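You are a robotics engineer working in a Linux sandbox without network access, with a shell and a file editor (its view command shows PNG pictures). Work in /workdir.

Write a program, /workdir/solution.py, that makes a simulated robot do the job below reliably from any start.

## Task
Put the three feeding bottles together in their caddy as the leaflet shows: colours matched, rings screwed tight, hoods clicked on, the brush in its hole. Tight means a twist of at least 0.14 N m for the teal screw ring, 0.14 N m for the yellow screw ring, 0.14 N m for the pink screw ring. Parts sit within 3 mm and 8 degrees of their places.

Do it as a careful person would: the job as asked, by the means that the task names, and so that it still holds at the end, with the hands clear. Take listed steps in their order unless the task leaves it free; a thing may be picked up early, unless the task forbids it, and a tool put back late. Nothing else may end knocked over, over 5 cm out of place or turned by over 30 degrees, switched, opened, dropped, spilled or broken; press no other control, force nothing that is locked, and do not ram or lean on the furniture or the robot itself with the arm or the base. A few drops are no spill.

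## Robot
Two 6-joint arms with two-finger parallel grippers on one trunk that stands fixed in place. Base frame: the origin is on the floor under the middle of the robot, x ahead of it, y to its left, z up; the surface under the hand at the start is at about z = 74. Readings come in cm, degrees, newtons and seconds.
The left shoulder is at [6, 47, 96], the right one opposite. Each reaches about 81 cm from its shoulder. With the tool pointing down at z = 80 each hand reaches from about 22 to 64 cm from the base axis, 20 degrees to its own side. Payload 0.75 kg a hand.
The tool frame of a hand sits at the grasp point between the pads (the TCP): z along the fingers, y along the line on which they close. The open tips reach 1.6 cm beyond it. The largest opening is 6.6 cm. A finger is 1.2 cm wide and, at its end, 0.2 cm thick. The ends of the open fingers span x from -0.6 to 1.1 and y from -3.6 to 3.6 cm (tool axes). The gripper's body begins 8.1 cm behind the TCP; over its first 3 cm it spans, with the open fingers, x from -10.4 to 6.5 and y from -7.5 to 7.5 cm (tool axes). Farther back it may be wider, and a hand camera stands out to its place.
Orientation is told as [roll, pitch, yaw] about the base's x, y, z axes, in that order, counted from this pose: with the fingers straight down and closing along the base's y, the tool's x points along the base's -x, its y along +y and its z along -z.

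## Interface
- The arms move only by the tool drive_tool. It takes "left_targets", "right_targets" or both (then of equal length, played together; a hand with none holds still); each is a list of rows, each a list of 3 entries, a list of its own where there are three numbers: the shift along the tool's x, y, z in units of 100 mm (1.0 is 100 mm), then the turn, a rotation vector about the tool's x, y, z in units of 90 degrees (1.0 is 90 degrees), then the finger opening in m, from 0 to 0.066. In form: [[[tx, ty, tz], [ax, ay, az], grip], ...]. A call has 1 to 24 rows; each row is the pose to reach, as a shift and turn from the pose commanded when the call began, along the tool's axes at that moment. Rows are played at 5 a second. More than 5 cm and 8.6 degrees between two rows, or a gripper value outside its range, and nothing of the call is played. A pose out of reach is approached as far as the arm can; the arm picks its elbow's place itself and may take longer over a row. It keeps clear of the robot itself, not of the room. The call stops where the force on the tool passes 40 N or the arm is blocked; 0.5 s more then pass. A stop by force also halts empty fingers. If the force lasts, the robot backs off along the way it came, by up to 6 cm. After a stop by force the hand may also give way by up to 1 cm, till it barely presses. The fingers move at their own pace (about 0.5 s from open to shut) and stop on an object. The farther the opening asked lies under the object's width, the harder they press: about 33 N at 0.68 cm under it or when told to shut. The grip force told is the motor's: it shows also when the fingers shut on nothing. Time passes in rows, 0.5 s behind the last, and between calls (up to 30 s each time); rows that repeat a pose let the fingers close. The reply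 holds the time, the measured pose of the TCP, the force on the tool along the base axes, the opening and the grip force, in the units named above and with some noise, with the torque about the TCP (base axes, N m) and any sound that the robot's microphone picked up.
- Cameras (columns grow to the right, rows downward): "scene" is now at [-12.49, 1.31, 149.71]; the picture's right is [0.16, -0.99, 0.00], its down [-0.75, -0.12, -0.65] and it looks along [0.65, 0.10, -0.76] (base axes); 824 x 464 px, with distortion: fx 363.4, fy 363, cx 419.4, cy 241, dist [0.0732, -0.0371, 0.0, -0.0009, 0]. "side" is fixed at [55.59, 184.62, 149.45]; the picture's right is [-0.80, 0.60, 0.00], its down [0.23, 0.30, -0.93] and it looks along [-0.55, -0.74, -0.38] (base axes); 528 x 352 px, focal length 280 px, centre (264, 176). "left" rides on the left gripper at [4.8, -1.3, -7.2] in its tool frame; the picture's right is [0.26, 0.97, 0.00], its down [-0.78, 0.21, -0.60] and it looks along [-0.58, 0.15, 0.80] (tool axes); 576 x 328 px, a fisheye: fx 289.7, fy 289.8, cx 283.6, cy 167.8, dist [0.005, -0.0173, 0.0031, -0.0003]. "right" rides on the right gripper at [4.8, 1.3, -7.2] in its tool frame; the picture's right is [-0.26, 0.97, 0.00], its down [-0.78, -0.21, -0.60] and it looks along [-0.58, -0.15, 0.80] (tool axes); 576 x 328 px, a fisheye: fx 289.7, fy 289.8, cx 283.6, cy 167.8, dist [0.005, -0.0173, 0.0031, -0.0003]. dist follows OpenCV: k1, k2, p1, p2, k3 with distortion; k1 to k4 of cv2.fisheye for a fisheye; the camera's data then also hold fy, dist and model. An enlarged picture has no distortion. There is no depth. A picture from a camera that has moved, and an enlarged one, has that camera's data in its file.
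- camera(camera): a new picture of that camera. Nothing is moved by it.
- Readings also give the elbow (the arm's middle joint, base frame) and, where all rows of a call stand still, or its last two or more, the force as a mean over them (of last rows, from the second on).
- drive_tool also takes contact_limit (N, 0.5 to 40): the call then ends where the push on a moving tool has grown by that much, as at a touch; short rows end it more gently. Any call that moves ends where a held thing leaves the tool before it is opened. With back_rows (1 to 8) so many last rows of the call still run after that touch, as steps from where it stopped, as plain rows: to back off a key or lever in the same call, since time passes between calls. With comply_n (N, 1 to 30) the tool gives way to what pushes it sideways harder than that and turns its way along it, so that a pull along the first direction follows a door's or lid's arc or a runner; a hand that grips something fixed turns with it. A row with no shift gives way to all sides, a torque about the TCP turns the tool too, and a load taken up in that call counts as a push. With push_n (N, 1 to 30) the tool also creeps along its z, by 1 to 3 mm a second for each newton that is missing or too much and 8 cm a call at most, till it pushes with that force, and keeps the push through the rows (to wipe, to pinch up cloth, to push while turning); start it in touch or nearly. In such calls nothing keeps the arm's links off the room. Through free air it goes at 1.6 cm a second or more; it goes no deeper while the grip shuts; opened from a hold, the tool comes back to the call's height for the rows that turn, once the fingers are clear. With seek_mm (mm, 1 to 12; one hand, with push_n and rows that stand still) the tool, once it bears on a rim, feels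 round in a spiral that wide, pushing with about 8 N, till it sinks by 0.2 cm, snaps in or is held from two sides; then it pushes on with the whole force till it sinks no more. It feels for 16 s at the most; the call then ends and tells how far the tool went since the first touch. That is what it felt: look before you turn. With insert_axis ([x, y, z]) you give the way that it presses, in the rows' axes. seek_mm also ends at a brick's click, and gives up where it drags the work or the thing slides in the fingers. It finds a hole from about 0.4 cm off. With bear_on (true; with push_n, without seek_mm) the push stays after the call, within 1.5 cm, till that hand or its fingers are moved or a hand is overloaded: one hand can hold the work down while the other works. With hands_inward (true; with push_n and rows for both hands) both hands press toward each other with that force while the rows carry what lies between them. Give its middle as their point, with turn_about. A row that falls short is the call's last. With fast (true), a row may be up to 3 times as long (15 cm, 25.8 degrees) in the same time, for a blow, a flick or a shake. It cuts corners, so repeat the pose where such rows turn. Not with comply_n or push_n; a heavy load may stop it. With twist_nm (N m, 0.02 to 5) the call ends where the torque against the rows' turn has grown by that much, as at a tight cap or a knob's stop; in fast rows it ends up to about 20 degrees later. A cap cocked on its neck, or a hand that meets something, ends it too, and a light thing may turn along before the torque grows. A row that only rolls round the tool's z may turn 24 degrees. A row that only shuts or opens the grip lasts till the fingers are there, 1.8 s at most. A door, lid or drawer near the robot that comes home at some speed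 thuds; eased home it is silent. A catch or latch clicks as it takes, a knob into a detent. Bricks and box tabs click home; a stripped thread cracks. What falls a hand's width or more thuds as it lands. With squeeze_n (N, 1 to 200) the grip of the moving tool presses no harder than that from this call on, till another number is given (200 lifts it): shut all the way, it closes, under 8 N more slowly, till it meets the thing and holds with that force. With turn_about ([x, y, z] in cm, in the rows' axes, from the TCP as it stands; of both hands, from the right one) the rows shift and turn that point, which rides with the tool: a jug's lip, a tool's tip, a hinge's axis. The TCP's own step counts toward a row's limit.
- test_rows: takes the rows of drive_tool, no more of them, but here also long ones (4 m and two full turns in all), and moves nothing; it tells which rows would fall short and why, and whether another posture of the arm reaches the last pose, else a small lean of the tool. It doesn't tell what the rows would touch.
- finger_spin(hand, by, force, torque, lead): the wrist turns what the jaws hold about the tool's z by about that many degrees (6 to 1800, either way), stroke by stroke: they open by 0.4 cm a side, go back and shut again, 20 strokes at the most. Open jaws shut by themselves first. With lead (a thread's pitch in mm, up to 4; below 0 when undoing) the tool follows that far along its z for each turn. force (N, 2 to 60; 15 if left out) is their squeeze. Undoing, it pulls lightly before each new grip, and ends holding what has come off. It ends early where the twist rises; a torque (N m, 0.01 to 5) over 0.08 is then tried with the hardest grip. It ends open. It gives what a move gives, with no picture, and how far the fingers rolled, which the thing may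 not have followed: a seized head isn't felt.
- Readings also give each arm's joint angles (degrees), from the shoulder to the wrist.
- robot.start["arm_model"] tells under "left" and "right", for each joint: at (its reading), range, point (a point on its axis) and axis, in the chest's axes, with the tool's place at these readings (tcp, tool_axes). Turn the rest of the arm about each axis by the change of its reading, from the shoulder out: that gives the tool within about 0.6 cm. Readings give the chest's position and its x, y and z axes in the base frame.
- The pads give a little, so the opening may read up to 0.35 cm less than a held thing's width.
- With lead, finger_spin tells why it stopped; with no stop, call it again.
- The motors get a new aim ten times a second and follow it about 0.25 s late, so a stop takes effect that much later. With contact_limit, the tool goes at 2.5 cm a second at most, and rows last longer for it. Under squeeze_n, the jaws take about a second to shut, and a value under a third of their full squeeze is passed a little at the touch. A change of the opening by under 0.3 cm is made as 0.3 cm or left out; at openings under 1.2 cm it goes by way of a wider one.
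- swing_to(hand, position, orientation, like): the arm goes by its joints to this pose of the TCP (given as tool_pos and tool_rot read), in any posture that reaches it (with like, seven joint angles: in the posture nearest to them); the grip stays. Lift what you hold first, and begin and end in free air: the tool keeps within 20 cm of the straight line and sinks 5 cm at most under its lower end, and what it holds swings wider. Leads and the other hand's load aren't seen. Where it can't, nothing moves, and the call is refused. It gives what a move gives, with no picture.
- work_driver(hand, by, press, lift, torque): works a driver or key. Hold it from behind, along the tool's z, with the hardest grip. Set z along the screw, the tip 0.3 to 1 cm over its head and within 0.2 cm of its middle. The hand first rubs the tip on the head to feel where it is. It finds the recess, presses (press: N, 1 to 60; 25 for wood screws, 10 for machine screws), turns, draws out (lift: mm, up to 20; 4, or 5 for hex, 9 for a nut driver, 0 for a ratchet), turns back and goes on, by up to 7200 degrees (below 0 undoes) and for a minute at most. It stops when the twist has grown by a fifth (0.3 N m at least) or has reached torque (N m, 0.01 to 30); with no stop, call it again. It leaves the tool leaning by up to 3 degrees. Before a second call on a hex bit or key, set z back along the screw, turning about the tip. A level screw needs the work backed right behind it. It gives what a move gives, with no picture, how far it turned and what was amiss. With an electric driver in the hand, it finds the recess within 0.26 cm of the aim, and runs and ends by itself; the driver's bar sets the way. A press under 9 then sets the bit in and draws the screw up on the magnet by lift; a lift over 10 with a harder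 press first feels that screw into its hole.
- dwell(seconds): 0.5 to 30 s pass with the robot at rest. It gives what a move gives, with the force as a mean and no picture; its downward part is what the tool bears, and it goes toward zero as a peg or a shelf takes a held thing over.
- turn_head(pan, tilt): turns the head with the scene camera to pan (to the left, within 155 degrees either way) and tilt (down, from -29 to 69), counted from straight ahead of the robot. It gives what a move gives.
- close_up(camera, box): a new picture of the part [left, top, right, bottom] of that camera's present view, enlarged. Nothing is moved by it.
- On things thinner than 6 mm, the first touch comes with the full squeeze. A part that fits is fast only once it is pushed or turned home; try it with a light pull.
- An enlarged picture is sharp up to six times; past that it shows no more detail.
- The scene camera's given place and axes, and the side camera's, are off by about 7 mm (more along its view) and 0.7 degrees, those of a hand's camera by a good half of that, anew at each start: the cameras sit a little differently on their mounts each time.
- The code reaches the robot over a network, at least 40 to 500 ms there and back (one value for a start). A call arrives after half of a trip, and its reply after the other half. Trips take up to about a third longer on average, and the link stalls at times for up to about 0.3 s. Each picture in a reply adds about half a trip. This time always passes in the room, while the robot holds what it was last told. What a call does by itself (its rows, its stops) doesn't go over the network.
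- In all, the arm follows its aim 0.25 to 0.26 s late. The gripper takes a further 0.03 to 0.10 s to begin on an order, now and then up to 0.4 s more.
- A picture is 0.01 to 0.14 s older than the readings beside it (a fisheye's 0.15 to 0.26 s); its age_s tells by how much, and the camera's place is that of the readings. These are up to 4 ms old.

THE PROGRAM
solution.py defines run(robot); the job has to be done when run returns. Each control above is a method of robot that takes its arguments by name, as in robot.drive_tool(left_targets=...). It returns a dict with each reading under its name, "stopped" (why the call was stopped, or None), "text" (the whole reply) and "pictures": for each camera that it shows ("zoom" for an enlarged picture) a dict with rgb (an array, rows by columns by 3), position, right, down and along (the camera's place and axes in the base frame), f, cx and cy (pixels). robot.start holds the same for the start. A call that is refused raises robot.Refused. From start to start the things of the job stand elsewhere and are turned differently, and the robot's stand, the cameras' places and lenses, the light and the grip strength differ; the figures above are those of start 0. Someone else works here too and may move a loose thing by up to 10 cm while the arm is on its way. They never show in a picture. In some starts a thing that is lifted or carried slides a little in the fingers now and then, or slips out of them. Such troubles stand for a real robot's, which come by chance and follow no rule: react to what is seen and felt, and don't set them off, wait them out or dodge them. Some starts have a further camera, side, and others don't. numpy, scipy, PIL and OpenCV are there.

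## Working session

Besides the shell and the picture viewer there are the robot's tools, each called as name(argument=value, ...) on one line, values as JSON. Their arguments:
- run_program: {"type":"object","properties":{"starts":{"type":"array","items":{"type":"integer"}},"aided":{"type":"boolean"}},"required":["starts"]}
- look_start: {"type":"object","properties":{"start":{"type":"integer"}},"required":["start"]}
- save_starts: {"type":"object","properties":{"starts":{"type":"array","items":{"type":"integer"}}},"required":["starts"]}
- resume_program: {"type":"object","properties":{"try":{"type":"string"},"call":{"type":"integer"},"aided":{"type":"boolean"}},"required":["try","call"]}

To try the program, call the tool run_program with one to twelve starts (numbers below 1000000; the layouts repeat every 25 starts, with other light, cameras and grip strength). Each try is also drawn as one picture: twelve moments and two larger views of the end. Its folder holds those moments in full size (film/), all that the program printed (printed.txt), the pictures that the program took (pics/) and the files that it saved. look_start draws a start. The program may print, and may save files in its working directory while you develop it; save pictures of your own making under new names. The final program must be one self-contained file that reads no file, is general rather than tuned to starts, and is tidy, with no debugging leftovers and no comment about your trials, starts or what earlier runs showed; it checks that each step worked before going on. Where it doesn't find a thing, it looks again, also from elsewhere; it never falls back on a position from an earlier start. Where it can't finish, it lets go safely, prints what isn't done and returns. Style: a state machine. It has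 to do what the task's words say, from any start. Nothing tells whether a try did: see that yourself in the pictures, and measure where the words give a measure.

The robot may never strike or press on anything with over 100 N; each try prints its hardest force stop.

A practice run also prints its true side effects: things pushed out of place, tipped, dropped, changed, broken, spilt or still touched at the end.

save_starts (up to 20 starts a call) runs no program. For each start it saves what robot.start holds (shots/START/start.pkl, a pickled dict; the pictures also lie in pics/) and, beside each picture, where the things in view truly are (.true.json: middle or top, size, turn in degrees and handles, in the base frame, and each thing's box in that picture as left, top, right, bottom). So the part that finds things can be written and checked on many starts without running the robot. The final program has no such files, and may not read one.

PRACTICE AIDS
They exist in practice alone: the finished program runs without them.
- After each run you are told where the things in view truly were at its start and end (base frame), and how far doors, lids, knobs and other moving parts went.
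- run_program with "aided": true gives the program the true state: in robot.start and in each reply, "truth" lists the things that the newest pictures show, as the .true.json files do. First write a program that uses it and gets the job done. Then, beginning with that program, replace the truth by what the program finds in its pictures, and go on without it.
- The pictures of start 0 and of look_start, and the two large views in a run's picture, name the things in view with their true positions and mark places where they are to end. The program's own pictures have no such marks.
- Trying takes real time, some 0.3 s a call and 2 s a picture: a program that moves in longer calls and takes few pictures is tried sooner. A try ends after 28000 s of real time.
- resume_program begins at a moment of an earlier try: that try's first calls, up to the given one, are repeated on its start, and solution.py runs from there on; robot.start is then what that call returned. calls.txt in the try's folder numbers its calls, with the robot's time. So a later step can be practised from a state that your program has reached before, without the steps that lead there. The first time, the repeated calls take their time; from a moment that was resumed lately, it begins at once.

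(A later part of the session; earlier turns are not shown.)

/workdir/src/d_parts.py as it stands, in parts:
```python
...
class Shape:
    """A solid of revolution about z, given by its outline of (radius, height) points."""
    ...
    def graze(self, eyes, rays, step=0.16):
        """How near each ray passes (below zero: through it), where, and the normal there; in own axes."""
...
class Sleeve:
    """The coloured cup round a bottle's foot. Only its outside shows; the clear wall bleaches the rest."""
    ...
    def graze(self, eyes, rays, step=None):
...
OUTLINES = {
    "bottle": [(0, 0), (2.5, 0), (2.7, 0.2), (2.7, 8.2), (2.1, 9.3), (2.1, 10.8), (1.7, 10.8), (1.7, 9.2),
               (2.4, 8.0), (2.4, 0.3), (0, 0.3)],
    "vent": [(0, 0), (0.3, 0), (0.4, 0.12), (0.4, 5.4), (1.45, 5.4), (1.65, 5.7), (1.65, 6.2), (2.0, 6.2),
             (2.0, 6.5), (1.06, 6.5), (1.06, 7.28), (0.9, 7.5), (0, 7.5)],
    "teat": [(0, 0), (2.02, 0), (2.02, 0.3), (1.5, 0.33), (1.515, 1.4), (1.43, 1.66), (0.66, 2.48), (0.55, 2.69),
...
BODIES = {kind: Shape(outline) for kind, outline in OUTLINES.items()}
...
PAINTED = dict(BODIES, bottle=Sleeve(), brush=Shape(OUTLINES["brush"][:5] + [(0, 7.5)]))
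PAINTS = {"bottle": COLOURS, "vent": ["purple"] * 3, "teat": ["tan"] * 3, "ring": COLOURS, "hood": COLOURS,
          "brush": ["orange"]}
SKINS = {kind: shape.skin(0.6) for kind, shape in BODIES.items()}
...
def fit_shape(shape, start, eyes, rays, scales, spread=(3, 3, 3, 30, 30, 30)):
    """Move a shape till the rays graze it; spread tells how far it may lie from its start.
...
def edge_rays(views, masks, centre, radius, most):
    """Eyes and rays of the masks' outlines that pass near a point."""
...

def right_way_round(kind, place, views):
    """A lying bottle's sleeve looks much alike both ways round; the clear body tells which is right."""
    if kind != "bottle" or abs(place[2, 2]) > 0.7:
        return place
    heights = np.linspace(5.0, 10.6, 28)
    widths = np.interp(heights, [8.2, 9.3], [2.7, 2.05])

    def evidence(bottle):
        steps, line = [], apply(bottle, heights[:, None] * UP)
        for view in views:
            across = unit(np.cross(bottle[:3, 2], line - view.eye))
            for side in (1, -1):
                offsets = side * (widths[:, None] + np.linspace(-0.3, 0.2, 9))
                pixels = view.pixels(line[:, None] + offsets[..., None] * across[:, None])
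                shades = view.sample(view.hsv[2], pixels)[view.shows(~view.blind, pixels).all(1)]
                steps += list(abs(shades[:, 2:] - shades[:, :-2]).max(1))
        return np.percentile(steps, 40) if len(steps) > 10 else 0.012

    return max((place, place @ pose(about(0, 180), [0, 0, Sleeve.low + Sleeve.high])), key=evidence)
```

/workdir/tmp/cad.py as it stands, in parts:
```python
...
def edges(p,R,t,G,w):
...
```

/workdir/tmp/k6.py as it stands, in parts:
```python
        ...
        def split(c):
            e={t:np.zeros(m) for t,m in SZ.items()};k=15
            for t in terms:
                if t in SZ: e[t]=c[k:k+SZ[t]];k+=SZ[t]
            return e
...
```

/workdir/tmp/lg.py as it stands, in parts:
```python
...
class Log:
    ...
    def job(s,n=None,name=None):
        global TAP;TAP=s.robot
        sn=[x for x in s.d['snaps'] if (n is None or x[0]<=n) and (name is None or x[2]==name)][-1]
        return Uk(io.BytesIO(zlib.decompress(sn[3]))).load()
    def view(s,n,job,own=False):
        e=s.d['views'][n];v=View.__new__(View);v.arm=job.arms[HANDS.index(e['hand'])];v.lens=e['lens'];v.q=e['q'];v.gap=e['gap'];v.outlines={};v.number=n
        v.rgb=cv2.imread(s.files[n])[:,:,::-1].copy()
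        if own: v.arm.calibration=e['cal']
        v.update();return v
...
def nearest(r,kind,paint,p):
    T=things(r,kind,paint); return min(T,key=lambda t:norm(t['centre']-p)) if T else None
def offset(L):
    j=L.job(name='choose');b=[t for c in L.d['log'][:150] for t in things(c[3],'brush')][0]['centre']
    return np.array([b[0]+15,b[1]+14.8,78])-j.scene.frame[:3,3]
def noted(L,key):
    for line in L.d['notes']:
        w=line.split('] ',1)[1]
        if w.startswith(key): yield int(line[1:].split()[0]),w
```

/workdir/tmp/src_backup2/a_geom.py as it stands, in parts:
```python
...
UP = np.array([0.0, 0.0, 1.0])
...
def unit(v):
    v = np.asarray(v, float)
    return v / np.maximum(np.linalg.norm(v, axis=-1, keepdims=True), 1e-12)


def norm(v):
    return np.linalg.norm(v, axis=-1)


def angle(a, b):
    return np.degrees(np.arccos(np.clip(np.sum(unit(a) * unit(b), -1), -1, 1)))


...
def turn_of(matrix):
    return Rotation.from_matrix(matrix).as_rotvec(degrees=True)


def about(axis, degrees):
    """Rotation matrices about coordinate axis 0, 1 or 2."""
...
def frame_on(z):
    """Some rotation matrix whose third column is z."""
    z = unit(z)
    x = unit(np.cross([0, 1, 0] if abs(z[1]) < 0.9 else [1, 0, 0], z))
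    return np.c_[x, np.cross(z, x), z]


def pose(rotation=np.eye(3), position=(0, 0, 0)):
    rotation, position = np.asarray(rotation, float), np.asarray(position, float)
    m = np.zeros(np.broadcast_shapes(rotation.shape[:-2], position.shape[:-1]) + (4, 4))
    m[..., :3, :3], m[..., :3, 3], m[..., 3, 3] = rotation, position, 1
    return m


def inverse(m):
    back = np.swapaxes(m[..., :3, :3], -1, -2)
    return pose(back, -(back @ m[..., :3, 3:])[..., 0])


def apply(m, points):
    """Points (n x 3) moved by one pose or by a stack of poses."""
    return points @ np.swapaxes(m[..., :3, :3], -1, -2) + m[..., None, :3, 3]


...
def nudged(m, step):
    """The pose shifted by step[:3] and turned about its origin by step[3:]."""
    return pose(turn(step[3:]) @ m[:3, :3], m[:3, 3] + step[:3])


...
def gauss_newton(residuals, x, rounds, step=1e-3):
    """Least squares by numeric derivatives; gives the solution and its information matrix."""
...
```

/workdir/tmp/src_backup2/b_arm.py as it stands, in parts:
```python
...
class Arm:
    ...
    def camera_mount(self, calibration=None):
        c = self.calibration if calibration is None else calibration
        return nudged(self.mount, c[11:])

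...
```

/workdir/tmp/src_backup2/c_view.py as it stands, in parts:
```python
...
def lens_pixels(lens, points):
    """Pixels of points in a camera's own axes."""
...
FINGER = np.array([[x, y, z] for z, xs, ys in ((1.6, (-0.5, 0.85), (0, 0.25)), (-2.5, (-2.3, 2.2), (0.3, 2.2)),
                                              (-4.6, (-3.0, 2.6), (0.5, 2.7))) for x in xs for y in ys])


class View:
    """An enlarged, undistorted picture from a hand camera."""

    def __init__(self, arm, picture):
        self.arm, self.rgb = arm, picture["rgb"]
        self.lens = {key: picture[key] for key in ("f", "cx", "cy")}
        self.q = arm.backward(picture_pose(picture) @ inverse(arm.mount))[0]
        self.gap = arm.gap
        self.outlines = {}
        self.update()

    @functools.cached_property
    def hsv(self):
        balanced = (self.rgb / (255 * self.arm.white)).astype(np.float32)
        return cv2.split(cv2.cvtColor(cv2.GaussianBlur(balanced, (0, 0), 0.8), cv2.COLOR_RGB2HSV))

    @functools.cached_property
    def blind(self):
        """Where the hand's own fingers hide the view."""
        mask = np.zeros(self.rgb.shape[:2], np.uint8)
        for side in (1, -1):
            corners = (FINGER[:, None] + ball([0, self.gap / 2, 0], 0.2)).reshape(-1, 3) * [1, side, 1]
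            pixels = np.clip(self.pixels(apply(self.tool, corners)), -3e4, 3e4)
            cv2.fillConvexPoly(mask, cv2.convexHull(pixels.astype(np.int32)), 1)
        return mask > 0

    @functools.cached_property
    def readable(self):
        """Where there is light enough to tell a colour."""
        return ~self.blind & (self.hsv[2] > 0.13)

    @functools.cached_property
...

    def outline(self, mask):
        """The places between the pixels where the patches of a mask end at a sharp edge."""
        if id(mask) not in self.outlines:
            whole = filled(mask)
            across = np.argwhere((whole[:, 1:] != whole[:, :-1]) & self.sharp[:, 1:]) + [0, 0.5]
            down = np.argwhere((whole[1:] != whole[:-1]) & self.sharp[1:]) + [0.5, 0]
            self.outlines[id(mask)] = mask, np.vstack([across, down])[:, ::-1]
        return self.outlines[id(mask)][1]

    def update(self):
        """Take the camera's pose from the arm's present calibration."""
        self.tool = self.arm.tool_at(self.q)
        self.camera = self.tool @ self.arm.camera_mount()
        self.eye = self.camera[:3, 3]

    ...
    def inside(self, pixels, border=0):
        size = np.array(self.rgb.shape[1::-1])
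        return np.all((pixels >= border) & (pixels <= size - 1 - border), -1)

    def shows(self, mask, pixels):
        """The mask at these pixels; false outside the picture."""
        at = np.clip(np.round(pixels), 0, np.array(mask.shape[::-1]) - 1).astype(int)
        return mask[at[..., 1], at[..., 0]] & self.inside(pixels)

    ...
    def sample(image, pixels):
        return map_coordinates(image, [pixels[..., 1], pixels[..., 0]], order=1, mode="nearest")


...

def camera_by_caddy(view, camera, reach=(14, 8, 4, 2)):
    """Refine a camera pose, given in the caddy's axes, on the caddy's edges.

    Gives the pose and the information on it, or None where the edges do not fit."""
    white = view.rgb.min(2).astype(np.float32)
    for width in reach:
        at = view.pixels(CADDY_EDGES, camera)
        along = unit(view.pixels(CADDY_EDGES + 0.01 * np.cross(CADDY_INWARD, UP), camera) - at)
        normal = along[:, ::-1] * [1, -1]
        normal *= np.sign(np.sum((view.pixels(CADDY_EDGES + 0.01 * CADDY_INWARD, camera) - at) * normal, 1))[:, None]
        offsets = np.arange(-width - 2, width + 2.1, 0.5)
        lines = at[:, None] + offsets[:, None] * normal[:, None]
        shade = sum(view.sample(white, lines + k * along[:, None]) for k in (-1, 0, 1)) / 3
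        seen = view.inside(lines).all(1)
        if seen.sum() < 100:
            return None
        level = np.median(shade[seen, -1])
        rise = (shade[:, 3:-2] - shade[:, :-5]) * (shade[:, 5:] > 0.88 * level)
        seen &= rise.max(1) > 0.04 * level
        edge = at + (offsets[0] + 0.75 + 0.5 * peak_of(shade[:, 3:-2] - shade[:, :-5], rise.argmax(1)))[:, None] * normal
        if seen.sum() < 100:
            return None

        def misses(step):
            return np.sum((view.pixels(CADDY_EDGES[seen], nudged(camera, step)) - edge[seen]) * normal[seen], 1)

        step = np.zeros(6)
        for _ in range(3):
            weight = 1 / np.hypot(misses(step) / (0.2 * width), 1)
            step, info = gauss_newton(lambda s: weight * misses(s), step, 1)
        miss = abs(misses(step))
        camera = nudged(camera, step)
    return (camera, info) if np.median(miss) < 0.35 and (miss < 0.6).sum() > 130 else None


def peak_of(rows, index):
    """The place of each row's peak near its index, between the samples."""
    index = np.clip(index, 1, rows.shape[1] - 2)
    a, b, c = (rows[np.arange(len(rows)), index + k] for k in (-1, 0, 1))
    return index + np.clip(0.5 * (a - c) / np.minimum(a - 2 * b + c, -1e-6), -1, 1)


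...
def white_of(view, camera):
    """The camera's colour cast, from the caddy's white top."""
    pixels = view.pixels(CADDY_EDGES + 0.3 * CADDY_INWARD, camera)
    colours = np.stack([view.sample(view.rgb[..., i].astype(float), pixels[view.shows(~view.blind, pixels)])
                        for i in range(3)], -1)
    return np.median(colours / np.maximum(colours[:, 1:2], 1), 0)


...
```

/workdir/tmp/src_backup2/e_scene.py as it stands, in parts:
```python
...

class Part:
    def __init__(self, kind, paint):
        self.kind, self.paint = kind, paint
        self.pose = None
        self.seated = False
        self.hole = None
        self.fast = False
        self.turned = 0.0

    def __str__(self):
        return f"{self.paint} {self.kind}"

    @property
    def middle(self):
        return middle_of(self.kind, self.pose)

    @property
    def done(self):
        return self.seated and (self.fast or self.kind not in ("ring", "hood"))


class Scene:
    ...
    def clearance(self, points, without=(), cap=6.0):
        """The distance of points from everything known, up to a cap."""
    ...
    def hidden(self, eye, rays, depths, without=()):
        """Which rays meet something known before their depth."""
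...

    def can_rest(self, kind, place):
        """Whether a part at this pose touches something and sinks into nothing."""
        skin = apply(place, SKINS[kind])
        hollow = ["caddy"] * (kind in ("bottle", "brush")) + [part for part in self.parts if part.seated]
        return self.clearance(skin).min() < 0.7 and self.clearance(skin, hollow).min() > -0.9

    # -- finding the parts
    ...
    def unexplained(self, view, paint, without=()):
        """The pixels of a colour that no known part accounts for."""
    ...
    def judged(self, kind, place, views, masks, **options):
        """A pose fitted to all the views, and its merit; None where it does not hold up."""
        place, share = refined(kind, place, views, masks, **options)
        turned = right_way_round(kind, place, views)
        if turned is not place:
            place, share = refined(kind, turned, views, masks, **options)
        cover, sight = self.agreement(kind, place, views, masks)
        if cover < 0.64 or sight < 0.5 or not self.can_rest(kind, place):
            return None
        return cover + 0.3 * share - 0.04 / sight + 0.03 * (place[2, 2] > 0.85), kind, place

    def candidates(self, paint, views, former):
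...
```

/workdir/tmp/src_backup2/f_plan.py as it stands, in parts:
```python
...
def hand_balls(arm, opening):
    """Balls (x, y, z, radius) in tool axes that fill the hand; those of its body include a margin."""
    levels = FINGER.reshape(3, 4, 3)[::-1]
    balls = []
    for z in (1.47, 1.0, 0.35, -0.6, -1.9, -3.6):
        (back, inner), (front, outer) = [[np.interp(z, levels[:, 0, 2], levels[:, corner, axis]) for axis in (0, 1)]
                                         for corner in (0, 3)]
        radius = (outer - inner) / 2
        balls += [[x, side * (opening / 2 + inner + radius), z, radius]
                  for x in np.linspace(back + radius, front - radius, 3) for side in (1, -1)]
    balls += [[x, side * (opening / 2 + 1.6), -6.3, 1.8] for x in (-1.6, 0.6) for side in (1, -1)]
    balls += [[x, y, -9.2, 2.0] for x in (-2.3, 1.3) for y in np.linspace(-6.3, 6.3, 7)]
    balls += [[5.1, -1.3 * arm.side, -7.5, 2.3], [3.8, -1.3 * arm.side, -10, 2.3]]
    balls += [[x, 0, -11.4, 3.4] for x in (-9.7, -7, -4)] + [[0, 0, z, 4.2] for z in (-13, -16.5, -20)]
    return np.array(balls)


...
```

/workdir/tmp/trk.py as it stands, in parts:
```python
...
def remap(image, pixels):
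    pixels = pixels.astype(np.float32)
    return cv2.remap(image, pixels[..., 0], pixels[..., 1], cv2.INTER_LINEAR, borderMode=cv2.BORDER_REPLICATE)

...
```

```bash
cd /workdir/tmp && export OMP_NUM_THREADS=1 OPENBLAS_NUM_THREADS=1 && cat t22.py; python3 t22.py 18 0 1 2 3 2>&1 | cut -c1-200 | head -120
```

```text
from lg import *
for st in sys.argv[2:]:
    L=Log(sys.argv[1],st);off=offset(L);print(st,'offset',off)
    last=None;out=''
    for n,w in noted(L,'peck'):
        j=L.job(n-1);p=j.part
        if j.hole is None: continue
        h=float(w.split()[1]);lag=float(w.split()[5])
        S=[s for s in L.d['snaps'] if s[0]<n][-1][0]
        first=h>0 or FITTINGS[p.kind].entry<=1
        if S!=last: print(out);out=f'{n} {p} {j.arm.name[0]}{j.hold.slant}{"r" if j.hold.roll else ""}';last=S
        if first:
            r=L.calls[n-1][3];seat=j.place[:3,3]+off
            t=nearest(r,p.kind,p.paint,seat+5*UP)
            b=nearest(r,'bottle',None,seat) if p.kind not in('bottle','brush') else None
            c=np.array(b['centre']) if b else seat
            ah=unit((j.place[:3,3]-(j.arm.tool@j.arm.camera_mount())[:3,3])*[1,1,0]);e=t['centre']-c
            out+=f' | {e@ah:.2f} {e@np.cross(UP,ah):.2f} t{t["tilt"]} ->'
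        out+=f' {lag:.1f}'
    print(out)
0 offset [ 0.26 -0.2  -0.05]

207 teal bottle l35 | -0.10 0.06 t1 -> 0.2 -0.0
236 yellow bottle l25 | -0.15 0.13 t0 -> 0.1 -0.0
272 pink bottle l45 | -0.04 0.00 t1 -> -0.2 0.2
310 purple vent r45 | -0.07 -0.07 t1 -> -0.0
343 purple vent l45r | 0.09 0.20 t2 -> -0.0
371 purple vent l35 | -0.14 0.15 t0 -> 0.0
404 tan teat r25 | -0.08 0.06 t2 -> 0.8 | 0.14 0.01 t2 -> 0.7 | -0.29 0.12 t1 -> 0.7 | -0.10 0.35 t1 -> 0.6 | -0.06 -0.08 t1 -> 0.3 -0.1
453 tan teat l25 | 0.05 -0.08 t2 -> 0.4 | 0.14 -0.03 t1 -> 0.1 -0.1
495 tan teat l35 | -0.15 -0.13 t5 -> 0.7 | 0.00 0.00 t2 -> 0.4 | -0.22 -0.06 t8 -> 0.3 0.6 | -0.55 0.31 t17 -> 0.2 0.2
544 teal ring r45 | -0.14 0.03 t1 -> 0.1 -0.1
710 yellow ring r25 | 0.07 -0.07 t1 -> 0.1 0.0
855 pink ring r25 | 0.02 -0.14 t1 -> 0.2 0.3
987 yellow hood r25 | 0.06 0.22 t1 -> 0.7 | 0.35 0.09 t3 -> 0.6 | -0.22 0.06 t4 -> 0.8 | -0.09 0.35 t5 -> 0.3 | 0.08 -0.21 t6 -> 0.6 | 0.63 0.11 t5 -> 0.5 | -0.28 -0.02 t7 -> 0.9 | 0.30 -0.27 t7 -> 0.
1083 yellow hood l25 | -0.35 0.09 t3 -> 0.2
1128 pink hood r25 | -0.02 0.14 t1 -> 0.5 | 0.20 0.10 t1 -> 0.6 | -0.28 -0.04 t3 -> 0.2
1 offset [ 0.24  0.2  -0.08]

200 teal bottle l35 | -0.13 0.05 t1 -> 0.1 -0.1
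233 yellow bottle l25 | -0.16 0.12 t1 -> -0.1 -0.1
265 pink bottle l55 | -0.10 -0.09 t1 -> -0.1 0.1
303 purple vent l35 | 0.05 0.13 t1 -> -0.0
336 purple vent l45 | -0.09 -0.05 t1 -> -0.1
368 purple vent l45 | -0.20 0.10 t0 -> 0.0
425 tan teat r45 | -0.31 0.07 t7 -> 0.7 | -0.17 0.10 t3 -> 0.4 | -0.58 -0.00 t3 -> 0.5 | -0.70 0.18 t14 -> 0.7 | -0.60 -0.23 t11 -> 0.3 0.1
472 tan teat l35 | -0.04 -0.14 t7 -> 0.3 0.5 | -0.09 -0.05 t2 -> -0.1 -0.2
504 tan teat l25 | -0.22 0.01 t2 -> 0.4 | 0.04 -0.09 t2 -> 0.4 | -0.31 -0.03 t5 -> 0.3 0.5 | -0.40 0.15 t12 -> 0.5 | -0.36 -0.16 t11 -> 0.7 | 0.05 0.13 t12 -> 0.7 | -0.81 -0.14 t10 -> 0.3 0.3
611 teal ring l25 | -0.14 0.04 t0 -> 0.1 -0.1
740 yellow ring l35 | -0.09 -0.04 t1 -> 0.1 -0.2
907 pink ring r35 | -0.07 -0.31 t1 -> 0.7 | 0.16 -0.33 t1 -> 0.7 | -0.27 -0.07 t3 -> 0.2 0.0
1112 teal hood l25 | -0.14 0.27 t1 -> 0.1
1156 yellow hood r55 | -0.17 0.11 t1 -> 0.8 | 0.28 0.06 t1 -> 0.1
1204 pink hood r35 | -0.19 -0.12 t1 -> 0.1
1269 orange brush r35 | -0.17 -0.14 t1 -> 0.1 -0.0
2 offset [-0.14  0.04 -0.02]

202 teal bottle l35 | -0.06 0.08 t0 -> -0.0 -0.1
268 yellow bottle r65 | 0.50 0.06 t5 -> 0.1 0.6 | 0.60 0.07 t6 -> 0.1 0.6 | 0.09 0.11 t6 -> 0.7 | 0.37 0.25 t12 -> 0.5 | 0.31 -0.06 t14 -> 0.5 | 0.77 0.29 t15 -> 0.4 | -0.10 -0.01 t15 -> 0.5 | 0.54 -0
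399 yellow bottle r55 | 0.14 -0.33 t2 -> -0.2 0.4 | 0.37 -0.18 t2 -> -0.4 0.4 | -0.14 -0.18 t3 -> 0.3 0.4 | 0.08 -0.12 t2 -> 0.3 0.4 | 0.02 -0.41 t2 -> 0.1 0.4 | 0.51 0.00 t3 -> -0.0 0.4 | -0.27 -0.35
533 yellow bottle r35 | 0.00 0.00 t0 -> 0.1 0.0
564 pink bottle r55 | -0.06 -0.20 t1 -> 0.2 0.2
639 purple vent l45 | -0.20 0.11 t0 -> 0.0
669 purple vent l55 | -0.33 0.15 t1 -> -0.0
705 purple vent r65r | -0.30 -0.09 t3 -> -0.1
748 tan teat r35 | -9.21 -1.54 t112 -> 0.3 0.6 | -9.16 -1.45 t112 -> 0.4 | -9.24 -1.40 t112 -> 0.1 0.3
819 tan teat r25 | -0.31 -0.18 t3 -> 0.1 0.2
890 tan teat l65r | -0.71 -0.59 t4 -> 0.6 | -0.40 -0.19 t4 -> 0.5 | -0.70 0.01 t4 -> 0.6 | -0.61 -0.39 t4 -> 0.4 | -0.51 -0.69 t4 -> 0.3 0.5 | -0.10 0.00 t6 -> -0.0 0.2
3 offset [ 0.19  0.33 -0.16]

179 teal bottle l35 | -0.13 -0.06 t0 -> 0.1 -0.1
212 yellow bottle l65 | -0.30 0.05 t2 -> 0.2 0.1
246 pink bottle l55 | 0.05 0.10 t1 -> 0.3 0.1
288 purple vent l35 | 0.05 0.13 t0 -> 0.0
318 purple vent l35 | -0.14 0.03 t0 -> 0.0
351 purple vent l45 | -0.26 0.18 t0 -> -0.0
457 tan teat r35r | 0.01 0.10 t5 -> 0.5 | 0.33 0.26 t2 -> 0.5 | -0.09 0.11 t2 -> 0.5 | 0.03 0.30 t10 -> 0.6 | 0.20 -0.02 t8 -> 0.1 -0.1
514 tan teat l25 | -0.17 -0.10 t2 -> 0.8 | 0.10 -0.17 t2 -> 0.8 | -0.40 -0.11 t1 -> 0.5 | -0.32 0.16 t3 -> 0.5 | -0.34 -0.42 t6 -> 0.5 | 0.19 -0.13 t1 -> 0.4 | -0.76 -0.08 t2 -> 0.5 | -0.07 -0.50 t12 
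600 tan teat l25 | -0.28 -0.12 t3 -> 0.6 | -0.01 -0.22 t2 -> 0.3 0.6 | -0.32 -0.03 t5 -> 0.5 | -0.66 0.26 t16 -> 0.2 0.4 | -0.68 -0.19 t16 -> 0.5 | -0.34 0.29 t14 -> 0.4 | -1.16 0.16 t11 -> 0.3 0.5 | 
767 yellow ring r55 | -0.15 -0.16 t6 -> -0.1 0.2
962 pink ring r35 | 0.28 -0.30 t1 -> 0.6 | 0.25 -0.16 t3 -> 0.6 | -0.24 -0.20 t3 -> 0.8 | 0.05 0.08 t3 -> 0.1 0.0
```

```bash
cd /workdir && cp -r src tmp/src_backup3 && python3 - <<'E'
import re
def sub(f,a,b,c=1):
    s=open(f).read(); assert s.count(a)>=1,(f,a); open(f,'w').write(s.replace(a,b) if c==0 else s.replace(a,b,c))
f='src/c_view.py'
sub(f,'''                                              (-4.6, (-3.0, 2.6), (0.5, 2.7))) for x in xs for y in ys])

''','''                                              (-4.6, (-3.0, 2.6), (0.5, 2.7))) for x in xs for y in ys])
HUES = {"teal": 170, "pink": 338, "yellow": 46, "tan": 34, "orange": 18, "purple": 258}


def finger_section(z):
    """The back, inner, front and outer face of a finger at a level of the tool."""
    levels = FINGER.reshape(3, 4, 3)[::-1]
    return [np.interp(z, levels[:, 0, 2], levels[:, corner, axis]) for corner in (0, 3) for axis in (0, 1)]


def in_picture(arm, tool, gap, points):
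    """Which points the hand's camera shows from a tool pose, clear of the fingers."""
    whole, mount, own = arm.robot.start["pictures"][arm.name], arm.camera_mount(), apply(inverse(tool), points)
    pixels = lens_pixels(whole, apply(inverse(mount), own))
    x, y, z = np.moveaxis(np.linspace(mount[:3, 3], own, 25), -1, 0)
    back, inner, front, outer = finger_section(z)
    aside = abs(y) - gap / 2
    covered = (z < 1.75) & (x > back - 0.15) & (x < front + 0.15) & (aside > inner - 0.05) & (aside < outer + 0.15)
    return np.all((pixels > 3) & (pixels < np.array(whole["rgb"].shape[1::-1]) - 3), -1) & ~covered.any(0)

''')
sub(f,'''        self.outlines = {}
        self.update()
''','''        self.outlines, self.tints = {}, {}
        self.update()
''')
sub(f,'''    def outline(self, mask):''','''    @functools.cached_property
    def smooth(self):
        return cv2.GaussianBlur(np.sqrt(self.rgb.astype(np.float32) / 255), (0, 0), 1.0)

    def tint(self, paint):
        """How strongly each pixel shows a colour."""
        if paint not in self.tints:
            hue, saturation, value = self.hsv
            likeness = np.clip(2 - abs((hue - HUES[paint] + 180) % 360 - 180) / 16, 0, 1)
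            self.tints[paint] = saturation * likeness * np.clip(value / 0.08 - 0.4, 0, 1)
        return self.tints[paint]

    def outline(self, mask):''')
sub(f,'''        return map_coordinates(image, [pixels[..., 1], pixels[..., 0]], order=1, mode="nearest")
''','''        """An image's values at a table of places between its pixels."""
        return cv2.remap(image, pixels.astype(np.float32), None, cv2.INTER_LINEAR, borderMode=cv2.BORDER_REPLICATE)
''')
sub(f,'''    colours = np.stack([view.sample(view.rgb[..., i].astype(float), pixels[view.shows(~view.blind, pixels)])
                        for i in range(3)], -1)
''','''    colours = view.sample(view.rgb.astype(np.float32), pixels[None, view.shows(~view.blind, pixels)])[0]
''')
sub(f,'''def camera_by_caddy(view, camera, reach=(14, 8, 4, 2)):
    """Refine a camera pose, given in the caddy's axes, on the caddy's edges.

    Gives the pose and the information on it, or None where the edges do not fit."""
    white = view.rgb.min(2).astype(np.float32)
    for width in reach:''','''def camera_by_caddy(view, camera, shown=True, least=130, spread=np.inf):
    """Refine a camera pose, given in the caddy's axes, on those of the caddy's edges that are shown.

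    Gives the pose and the information on it, or None where fewer than the least number of points fit."""
    white = view.rgb.min(2).astype(np.float32)
    for width in (14, 8, 4, 2):''')
sub(f,'''        seen = view.inside(lines).all(1)
        if seen.sum() < 100:
            return None''','''        seen = view.inside(lines).all(1) & shown
        if seen.sum() < 0.7 * least:
            return None''')
sub(f,'''        if seen.sum() < 100:
            return None

        def misses''','''        if seen.sum() < 0.7 * least:
            return None

        def misses''')
sub(f,"gauss_newton(lambda s: weight * misses(s), step, 1)","gauss_newton(lambda s: np.r_[weight * misses(s), s / spread], step, 1)")
sub(f,"(miss < 0.6).sum() > 130","(miss < 0.6).sum() > least")

f='src/d_parts.py'
sub(f,'''PAINTS = {''','''OPAQUE = dict(PAINTED, ring=Shape([(0, 0)] + OUTLINES["ring"][1:8] + [(0, 2.72)]))
RING_MOUTH = OUTLINES["ring"][8]
TEAT_WIDTH = 2.96
PAINTS = {''')
sub(f,'''def right_way_round(''','''def contour(kind, eye):
    """Points on a part's edges as an eye sees them, their normals, and which are outermost; in own axes."""
    shape = OPAQUE[kind]
    steps = np.linspace(-1.15, 1.15, 56) * (shape.radius + 0.2)
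    spots = np.stack(np.meshgrid(steps, steps, [0]), -1).reshape(-1, 3)
    rays = unit(shape.centre + spots @ frame_on(shape.centre - eye).T - eye)
    miss, touch, normals = shape.graze(eye, rays, 0.25)
    near = (miss > 0.02) & (miss < 0.02 + steps[1] - steps[0])
    normals = unit(normals[near])
    points = eye + rays[near] * norm(touch[near] - eye)[:, None] - miss[near, None] * normals
    exact = abs(shape.graze(eye, unit(points - eye))[0]) < 0.015
    points, normals = points[exact], normals[exact]
    if kind == "ring" and eye[2] > RING_MOUTH[1] + 0.12 * norm(eye):
        out = about(2, np.arange(0, 360, 6))[:, :, 0]
        mouth = RING_MOUTH[0] * out + RING_MOUTH[1] * UP
        inward = unit(np.cross(mouth - eye, np.cross(UP, out)))
        inward *= -np.sign(np.sum(inward * out, 1))[:, None]
        points, normals = np.vstack([points, mouth]), np.vstack([normals, inward])
    return points, normals, np.arange(len(points)) < exact.sum()


def edges_near(view, paint, points, normals, outermost, scale):
    """For points on a contour: how far out the picture shows the edge of a colour, and how surely (0 to 1)."""
    at = view.pixels(points)
    out = 100 * (view.pixels(points + 0.01 * normals) - at)
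    width = max(scale * np.median(norm(out)), 1.5)
    offsets = np.arange(-int(2 * width) - 7, int(2 * width) + 8)
    lines = at[:, None] + offsets[:, None] * unit(out)[:, None]
    along = unit(out)[:, None, ::-1] * [1, -1]
    shades = [view.sample(view.smooth, lines + k * along) for k in (-3, -1.5, 0, 1.5, 3)]
    rise = norm(np.gradient(np.mean(shades, 0), axis=1))
    askew = norm(shades[3] + shades[4] - shades[0] - shades[1]) / 6
    sharp = rise - (np.roll(rise, 4, 1) + np.roll(rise, -4, 1)) / 2 - askew
    peaks = (rise >= np.roll(rise, 1, 1)) & (rise > np.roll(rise, -1, 1)) & (abs(offsets) <= offsets[-1] - 6)
    colour = view.sample(view.tint(paint), lines)
    inner, outer = [(np.roll(colour, 3 * way, 1) + np.roll(colour, 5 * way, 1)) / 2 for way in (1, -1)]
    merit = (peaks * np.clip(sharp / 0.012, 0, 1) * np.clip(inner / 0.2 - 0.3, 0, 1)
             * np.clip(2.2 - 2 * outermost[:, None] * outer / (inner + 0.01), 0.2, 1))
    best = np.argmax(merit * np.exp(-0.5 * (offsets / (1.5 * width)) ** 2), 1)
    return (offsets[0] + peak_of(rise, best)) / norm(out), merit[np.arange(len(at)), best]


def turned_over(kind, place):
    return place @ pose(about(0, 180), 2 * PAINTED[kind].centre)


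def right_way_round(''')
sub(f,"max((place, place @ pose(about(0, 180), [0, 0, Sleeve.low + Sleeve.high])), key=evidence)","max((place, turned_over(kind, place)), key=evidence)")

f='src/e_scene.py'
sub(f,'''    def can_rest(self, kind, place):
        """Whether a part at this pose touches something and sinks into nothing."""
        skin = apply(place, SKINS[kind])
        hollow = ["caddy"] * (kind in ("bottle", "brush")) + [part for part in self.parts if part.seated]
        return self.clearance(skin).min() < 0.7 and self.clearance(skin, hollow).min() > -0.9
''','''    def in_sight(self, arm, tool, gap, points, without=()):
        """Which points the hand's camera shows from a tool pose."""
        eye = (tool @ arm.camera_mount())[:3, 3]
        return (in_picture(arm, tool, gap, points)
                & ~self.hidden(eye, unit(points - eye), norm(points - eye) - 0.4, without))

    def unrest(self, kind, place):
        """How far a part at this pose floats over everything or sinks into something."""
        skin = apply(place, SKINS[kind])
        hollow = ["caddy"] * (kind in ("bottle", "brush")) + [part for part in self.parts if part.seated]
        return max(self.clearance(skin).min(), -self.clearance(skin, hollow).min(), 0)

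    # -- measuring a part by its edges

    def traced(self, part, place, view, scale):
        """The points of a placed part's contour that a view shows, their normals, their misses and their merits."""
        back = np.linalg.inv(place)
        points, normals, outermost = contour(part.kind, apply(back, view.eye[None])[0])
        points, normals = apply(place, points), unit(normals @ back[:3, :3])
        shown = view.inside(view.pixels(points), 8) & self.in_sight(view.arm, view.tool, view.gap, points, [part])
        if shown.sum() < 10:
            return np.zeros((0, 3)), np.zeros((0, 3)), np.zeros(0), np.zeros(0)
        points, normals = points[shown], normals[shown]
        return points, normals, *edges_near(view, part.paint, points, normals, outermost[shown], scale)

    def tracked(self, part, start, views, spread, axes=np.eye(3), squash=np.eye(4)):
        """A part's pose fitted to the edges near a start, and the share of its contour that fits.

        spread tells how far it may lie from the start, in the given axes."""
        middle = pose(position=PAINTED[part.kind].centre)
        first = at = start @ middle
        basis = np.kron(np.eye(2), axes)
        stiffness = basis @ np.diag(np.array(spread, float) ** -2) @ basis.T
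        for scale in (0.3, 0.2, 0.12, 0.08, 0.05, 0.035, 0.025, 0.025):
            found = [self.traced(part, squash @ at @ inverse(middle), view, scale) for view in views]
            points, normals, miss, merit = map(np.concatenate, zip(*found))
            if not len(points):
                return start, 0.0
            slope = np.c_[normals, np.radians(np.cross(points - at[:3, 3], normals))]
            drift, step = np.r_[at[:3, 3] - first[:3, 3], turn_of(at[:3, :3] @ first[:3, :3].T)], np.zeros(6)
            for _ in range(3):
                fit = 1 / (1 + ((miss - slope @ step) / scale) ** 2)
                weight = 60 / len(miss) * merit * (fit / scale) ** 2
                step = np.linalg.solve(slope.T @ (weight[:, None] * slope) + stiffness,
                                       slope.T @ (weight * miss) - stiffness @ drift)
            at = nudged(at, step)
        return at @ inverse(middle), np.mean(merit * fit)

    def in_hand(self, part, view):
        """The pose of a part that may have slid or swung between the fingers, and the share that fits."""
        shape, tool, held = PAINTED[part.kind], view.tool, inverse(view.tool) @ part.pose
        pinched = view.gap / TEAT_WIDTH if part.kind == "teat" and 2 < view.gap < TEAT_WIDTH else 1
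        squash = tool @ np.diag([1, pinched, 1, 1]) @ inverse(tool)
        eyes, rays = edge_rays([view], [self.unexplained(view, part.paint, [part])], part.middle,
                               shape.radius + 2, 300)
        if len(rays) < 30:
            return part.pose, 0.0
        eyes, rays, best = apply(inverse(tool), eyes), rays @ tool[:3, :3], (part.pose, 0.0)
        for (swing, slide), by_colour in itertools.product(SLIPS, (False, True)):
            start = pose(about(1, swing), [0, 0, slide]) @ held
            if by_colour:
                start = fit_shape(shape, start, eyes, rays, (0.8, 0.5, 0.3, 0.2, 0.12, 0.08), (1, 0.15, 1, 2, 12, 2))[0]
            place, share = self.tracked(part, tool @ start, [view], (0.5, 0.2, 0.5, 3, 8, 3), tool[:3, :3], squash)
            if share > best[1] + 0.02:
                best = place, share
            if by_colour and best[1] > 0.6:
                break
        return best
''')
sub(f,'''        if cover < 0.64 or sight < 0.5 or not self.can_rest(kind, place):
            return None
        return cover + 0.3 * share - 0.04 / sight + 0.03 * (place[2, 2] > 0.85), kind, place
''','''        unrest = self.unrest(kind, place)
        if cover < 0.64 or sight < 0.5 or unrest > 0.85:
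            return None
        doubt = 0.04 / sight + 0.2 * max(unrest - 0.3, 0)
        return cover + 0.3 * share - doubt + 0.04 * (place[2, 2] > 0.85), kind, place
''')
sub(f,'''

class Part:''','''# Swings and slides in the fingers from which a held part is looked for.
SLIPS = [(0, 0), (14, 0), (-14, 0), (0, 0.7), (0, -0.7), (30, 0), (-30, 0)]


class Part:''')
sub('src/f_plan.py','''    levels = FINGER.reshape(3, 4, 3)[::-1]
    balls = []
''','''    balls = []
''')
sub('src/f_plan.py','''        (back, inner), (front, outer) = [[np.interp(z, levels[:, 0, 2], levels[:, corner, axis]) for axis in (0, 1)]
                                         for corner in (0, 3)]
''','''        back, inner, front, outer = finger_section(z)
''')
sub('tmp/lg.py',"v.outlines={};v.number","v.outlines={};v.tints={};v.number")
sub('tmp/ld.py',"v.outlines={};","v.outlines={};v.tints={};")
E
cd tmp && cat > t31.py <<'E'
from lg import *
import time
def inhand_cases(run, sts):
    for st in sts:
        L = Log(run, st); off = offset(L)
        for n, w in noted(L, 'in hand'):
            j = L.job(n - 1); v = L.view(n, j); p = j.part
            pos, ax, mv = [np.array(x.split(), float) for x in re.findall(r'\[([-\d\. ]+)\]', w)[:3]]
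            old = pose(frame_on(ax), pos)
            c = apply(v.tool @ old, BODIES[p.kind].centre[None])[0] + off
            t = nearest(L.calls[n][3], p.kind, p.paint, c)
            yield st, n, j, v, p, old, t, off
if __name__=='__main__':
  rng=np.random.default_rng(1)
  for k,(st,n,j,v,p,old,t,off) in enumerate(inhand_cases(18,map(int,sys.argv[1:]))):
    if t is None or k%2: continue
    def err(P):
        e=apply(P,BODIES[p.kind].centre[None])[0]+off-t['centre'];ah=unit(P[:3,3]-v.eye);sd=unit(np.cross(UP,ah))
        return np.r_[e@ah,e@sd,e@np.cross(ah,sd),angle(P[:3,2],UP)-t['tilt']]
    p.pose=v.tool@old;t0=time.time()
    a,sa=j.scene.in_hand(p,v);t1=time.time()
    d=np.array([rng.uniform(-25,25),rng.uniform(-.8,.8),rng.uniform(-.8,.8)])
    p.pose=v.tool@pose(about(1,d[0]),[d[1],0,d[2]])@old
    b,sb=j.scene.in_hand(p,v)
    print(st,n,p,err(a),f'{sa:.2f} {t1-t0:.1f}s |',d,f'{norm(a[:3,3]-b[:3,3]):.2f} {angle(a[:3,2],b[:3,2]):.1f} {sb:.2f} {time.time()-t1:.1f}s')
E
export OMP_NUM_THREADS=1 OPENBLAS_NUM_THREADS=1; (python3 t31.py 0 1 > o1.txt 2>&1 & python3 t31.py 2 3 > o2.txt 2>&1; wait); cat o1.txt o2.txt
```

```text
0 164 purple vent [ 0.16  0.05 -0.08  7.54] 0.90 0.3s | [ 0.59  0.72 -0.57] 0.04 1.7 0.90 0.4s
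0 199 teal bottle [ 0.33 -0.11  0.36  0.09] 0.74 0.1s | [22.43 -0.3  -0.12] 0.00 0.0 0.75 0.1s
0 229 yellow bottle [-0.06 -0.01 -0.09  0.57] 0.76 0.1s | [16.39 -0.15  0.08] 0.00 0.0 0.76 0.1s
0 258 pink bottle [-0.12  0.04  0.04  1.43] 0.71 0.1s | [-23.62   0.41   0.06] 0.02 0.3 0.69 0.1s
0 300 purple vent [ 0.01  0.05 -0.2  -0.96] 0.81 0.2s | [-8.51  0.46 -0.31] 0.02 0.2 0.80 0.2s
0 334 purple vent [ 0.02  0.13 -0.11 -0.16] 0.98 0.2s | [-2.33 -0.59 -0.16] 0.10 0.9 0.99 0.2s
0 364 purple vent [ 0.02 -0.27 -0.03  4.16] 0.66 0.3s | [-14.83  -0.38   0.4 ] 0.05 0.4 0.65 0.2s
0 397 tan teat [-0.05 -0.07 -0.01  0.76] 0.82 0.2s | [-10.98  -0.02   0.77] 0.00 0.2 0.82 0.2s
0 445 tan teat [0.14 0.19 0.15 0.93] 0.70 0.2s | [23.08  0.36  0.07] 0.01 0.5 0.69 0.2s
0 481 tan teat [ 0.27 -0.03  0.12 -0.35] 0.87 0.2s | [-11.16  -0.54   0.75] 0.01 0.2 0.86 0.2s
0 536 teal ring [-0.08 -0.03  0.04  0.6 ] 0.74 0.3s | [ 0.8  -0.61  0.2 ] 0.00 0.0 0.74 0.2s
0 666 yellow ring [-0.16 -0.04 -0.02  0.54] 0.85 0.3s | [13.83  0.18  0.67] 0.00 0.0 0.85 0.2s
0 673 yellow ring [-0.03 -0.06 -0.05  0.36] 0.92 0.3s | [-23.02   0.05  -0.07] 0.00 0.0 0.92 0.2s
0 699 yellow ring [-0.1  -0.09 -0.01  0.42] 0.91 0.3s | [-21.88   0.23   0.56] 0.00 0.0 0.91 0.2s
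0 839 pink ring [-0.18 -0.02  0.02 -0.29] 0.68 1.1s | [ 4.65 -0.38  0.54] 0.00 0.0 0.68 1.1s
0 846 pink ring [-0.04  0.    0.04  0.02] 0.87 0.3s | [0.47 0.02 0.4 ] 0.00 0.0 0.87 0.3s
0 981 yellow hood [-0.06  0.05  0.05  0.87] 0.68 0.3s | [-17.6    0.51   0.29] 0.01 0.4 0.67 0.3s
0 1044 yellow hood [-0.1   0.04 -0.06 -0.43] 0.74 0.3s | [14.35 -0.49  0.48] 0.01 0.2 0.74 0.3s
0 1074 yellow hood [0.15 0.18 0.16 0.62] 0.58 1.5s | [-15.43  -0.67   0.57] 0.00 0.0 0.57 1.4s
0 1121 pink hood [-0.01 -0.01  0.25  0.19] 0.81 0.3s | [18.06  0.6  -0.04] 0.01 0.2 0.80 0.2s
1 159 purple vent [-0.02 -0.08 -0.03  0.34] 0.74 0.2s | [-11.3   -0.79   0.23] 0.06 0.5 0.74 0.2s
1 188 teal bottle [0.19 0.14 0.09 0.36] 0.81 0.1s | [11.    0.54 -0.35] 0.02 0.2 0.80 0.1s
1 195 teal bottle [-0.06 -0.   -0.04  1.45] 0.73 0.1s | [-14.24   0.22   0.49] 0.00 0.0 0.73 0.1s
1 226 yellow bottle [-0.03 -0.08  0.07  1.08] 0.77 0.1s | [23.18 -0.56 -0.03] 0.00 0.0 0.78 0.1s
1 261 pink bottle [-0.01  0.04  0.1  -0.24] 0.76 0.1s | [19.74 -0.12  0.14] 0.01 0.1 0.76 0.1s
1 299 purple vent [ 0.09 -0.02  0.09  1.94] 0.80 0.2s | [-23.78   0.28   0.67] 0.05 0.4 0.80 0.2s
1 329 purple vent [ 0.04 -0.05 -0.01  0.93] 0.68 0.3s | [16.34  0.62  0.26] 0.01 0.1 0.68 0.2s
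1 363 purple vent [ 0.08 -0.09  0.15  1.32] 0.88 0.3s | [-12.72   0.43  -0.46] 0.04 0.3 0.87 0.2s
1 421 tan teat [-0.02  0.1   0.04 -0.68] 0.74 0.2s | [16.56 -0.7   0.52] 0.01 0.1 0.75 0.2s
1 468 tan teat [-0.02 -0.07 -0.02 -0.62] 0.83 0.2s | [-16.77  -0.2   -0.29] 0.02 0.5 0.83 0.2s
1 501 tan teat [-0.03 -0.05 -0.01  0.57] 0.78 0.3s | [ 9.57 -0.51 -0.17] 0.01 0.5 0.79 0.2s
1 569 teal ring [ 0.02  0.1  -0.04 -0.49] 0.87 0.3s | [-24.71  -0.38  -0.13] 0.04 0.6 0.76 0.2s
1 605 teal ring [-0.03 -0.06 -0.03  0.18] 0.85 0.3s | [-19.7    0.21  -0.19] 0.00 0.0 0.86 0.2s
1 734 yellow ring [-0.02 -0.03 -0.05  0.5 ] 0.78 0.3s | [11.26  0.25 -0.11] 0.00 0.0 0.78 0.2s
1 904 pink ring [-0.01  0.09  0.03 -0.04] 0.84 0.3s | [18.37  0.21  0.5 ] 0.00 0.0 0.84 0.6s
1 1064 teal hood [-0.    0.08 -0.08  0.08] 0.77 0.3s | [-7.91  0.07 -0.49] 0.00 0.0 0.77 0.2s
1 1101 teal hood [-0.1  -0.05 -0.04 -0.36] 0.67 0.3s | [24.81 -0.41 -0.39] 0.01 0.2 0.67 0.7s
1 1145 yellow hood [-0.01  0.11  0.06  0.43] 0.85 0.3s | [-21.34  -0.39   0.42] 0.00 0.0 0.85 0.4s
1 1195 pink hood [-0.02  0.09 -0.04  0.88] 0.65 0.3s | [ 9.89 -0.59 -0.2 ] 0.00 0.1 0.64 0.3s
1 1256 orange brush [ 0.03  0.05 -0.05 -0.16] 0.58 1.4s | [-3.95  0.26 -0.07] 0.02 0.5 0.60 0.8s
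2 162 purple vent [0.03 0.   0.01 1.68] 0.70 0.3s | [ 0.59  0.72 -0.57] 0.10 4.9 0.70 0.4s
2 194 teal bottle [ 0.2  -0.09  0.08 -0.17] 0.75 0.1s | [22.43 -0.3  -0.12] 0.00 0.0 0.75 0.1s
2 225 yellow bottle [ 0.07 -0.1   0.11  0.5 ] 0.59 0.6s | [16.39 -0.15  0.08] 0.00 0.0 0.59 0.5s
2 258 yellow bottle [ 0.09  0.02  0.04 -0.39] 0.90 0.1s | [-23.62   0.41   0.06] 0.00 0.0 0.90 0.1s
2 265 yellow bottle [-0.05  0.    0.02 -0.15] 0.78 0.1s | [-8.51  0.46 -0.31] 0.00 0.0 0.77 0.1s
2 344 yellow bottle [-0.02 -0.07  0.06 -0.22] 0.88 0.1s | [-2.33 -0.59 -0.16] 0.00 0.0 0.87 0.1s
2 350 yellow bottle [ 0.02 -0.06  0.02 -0.26] 0.85 0.1s | [-14.83  -0.38   0.4 ] 0.00 0.0 0.85 0.1s
2 387 yellow bottle [-0.09  0.14  0.03  1.8 ] 0.81 0.1s | [-10.98  -0.02   0.77] 0.02 0.2 0.79 0.1s
2 481 yellow bottle [-0.05  0.12  0.05 -0.18] 0.85 0.1s | [23.08  0.36  0.07] 0.05 0.5 0.83 0.1s
2 487 yellow bottle [ 0.05  0.01  0.05 -0.43] 0.75 0.2s | [-11.16  -0.54   0.75] 0.01 0.1 0.75 0.1s
2 522 yellow bottle [-0.06  0.04  0.04  0.41] 0.76 0.1s | [ 0.8  -0.61  0.2 ] 0.00 0.0 0.76 0.1s
2 554 pink bottle [ 0.06  0.06 -0.04  0.22] 0.88 0.1s | [13.83  0.18  0.67] 0.02 0.2 0.88 0.1s
2 561 pink bottle [-0.08  0.11  0.04 -0.54] 0.73 0.1s | [-23.02   0.05  -0.07] 0.00 0.0 0.73 0.1s
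2 634 purple vent [ 0.14 -0.11  0.09  2.71] 0.77 0.2s | [-21.88   0.23   0.56] 0.06 0.5 0.75 0.2s
2 663 purple vent [ 0.1  -0.16  0.04  0.3 ] 0.70 0.3s | [ 4.65 -0.38  0.54] 0.00 0.0 0.69 0.2s
2 696 purple vent [ 0.02 -0.06 -0.08  0.23] 0.73 0.3s | [0.47 0.02 0.4 ] 1.25 8.0 0.74 0.2s
2 739 tan teat [ 0.67 -0.   -0.01 -2.82] 0.51 1.3s | [-17.6    0.51   0.29] 0.02 0.4 0.52 1.3s
2 810 tan teat [-0.04  0.08  0.07  0.03] 0.87 0.2s | [14.35 -0.49  0.48] 0.01 0.4 0.85 0.2s
2 875 tan teat [ 0.09 -0.1  -0.08 -4.05] 0.68 0.2s | [-15.43  -0.67   0.57] 0.04 0.6 0.67 0.2s
3 166 teal bottle [-0.06 -0.04 -0.02 -0.03] 0.81 0.1s | [18.06  0.6  -0.04] 0.00 0.0 0.81 0.1s
3 202 yellow bottle [-0.02  0.26  0.07 -0.56] 0.96 0.1s | [-11.3   -0.79   0.23] 0.02 0.2 0.95 0.1s
3 238 pink bottle [-0.01 -0.08 -0.03 -0.48] 0.89 0.1s | [11.    0.54 -0.35] 0.01 0.2 0.90 0.1s
3 279 purple vent [ 0.11 -0.1   0.05  0.55] 0.93 0.2s | [-14.24   0.22   0.49] 0.07 0.5 0.92 0.2s
3 310 purple vent [ 0.06 -0.09  0.25 -0.64] 0.89 0.3s | [23.18 -0.56 -0.03] 0.04 0.3 0.89 0.2s
3 338 purple vent [-0.05 -0.13  0.04  2.33] 0.73 0.3s | [19.74 -0.12  0.14] 0.02 0.1 0.72 0.2s
3 443 tan teat [-0.17 -0.12  0.55  7.81] 0.66 0.2s | [-23.78   0.28   0.67] 0.02 0.6 0.75 0.3s
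3 507 tan teat [ 0.02  0.04 -0.02 -0.44] 0.77 0.2s | [16.34  0.62  0.26] 0.01 0.5 0.76 0.2s
3 585 tan teat [ 0.06 -0.16 -0.    0.36] 0.90 0.2s | [-12.72   0.43  -0.46] 0.01 0.3 0.90 0.2s
3 754 yellow ring [ 0.15  0.24  0.13 -0.1 ] 0.86 0.3s | [16.56 -0.7   0.52] 0.00 0.0 0.86 0.2s
3 949 pink ring [ 0.13  0.23  0.17 -0.3 ] 0.84 0.3s | [-16.77  -0.2   -0.29] 0.00 0.0 0.84 0.2s
```

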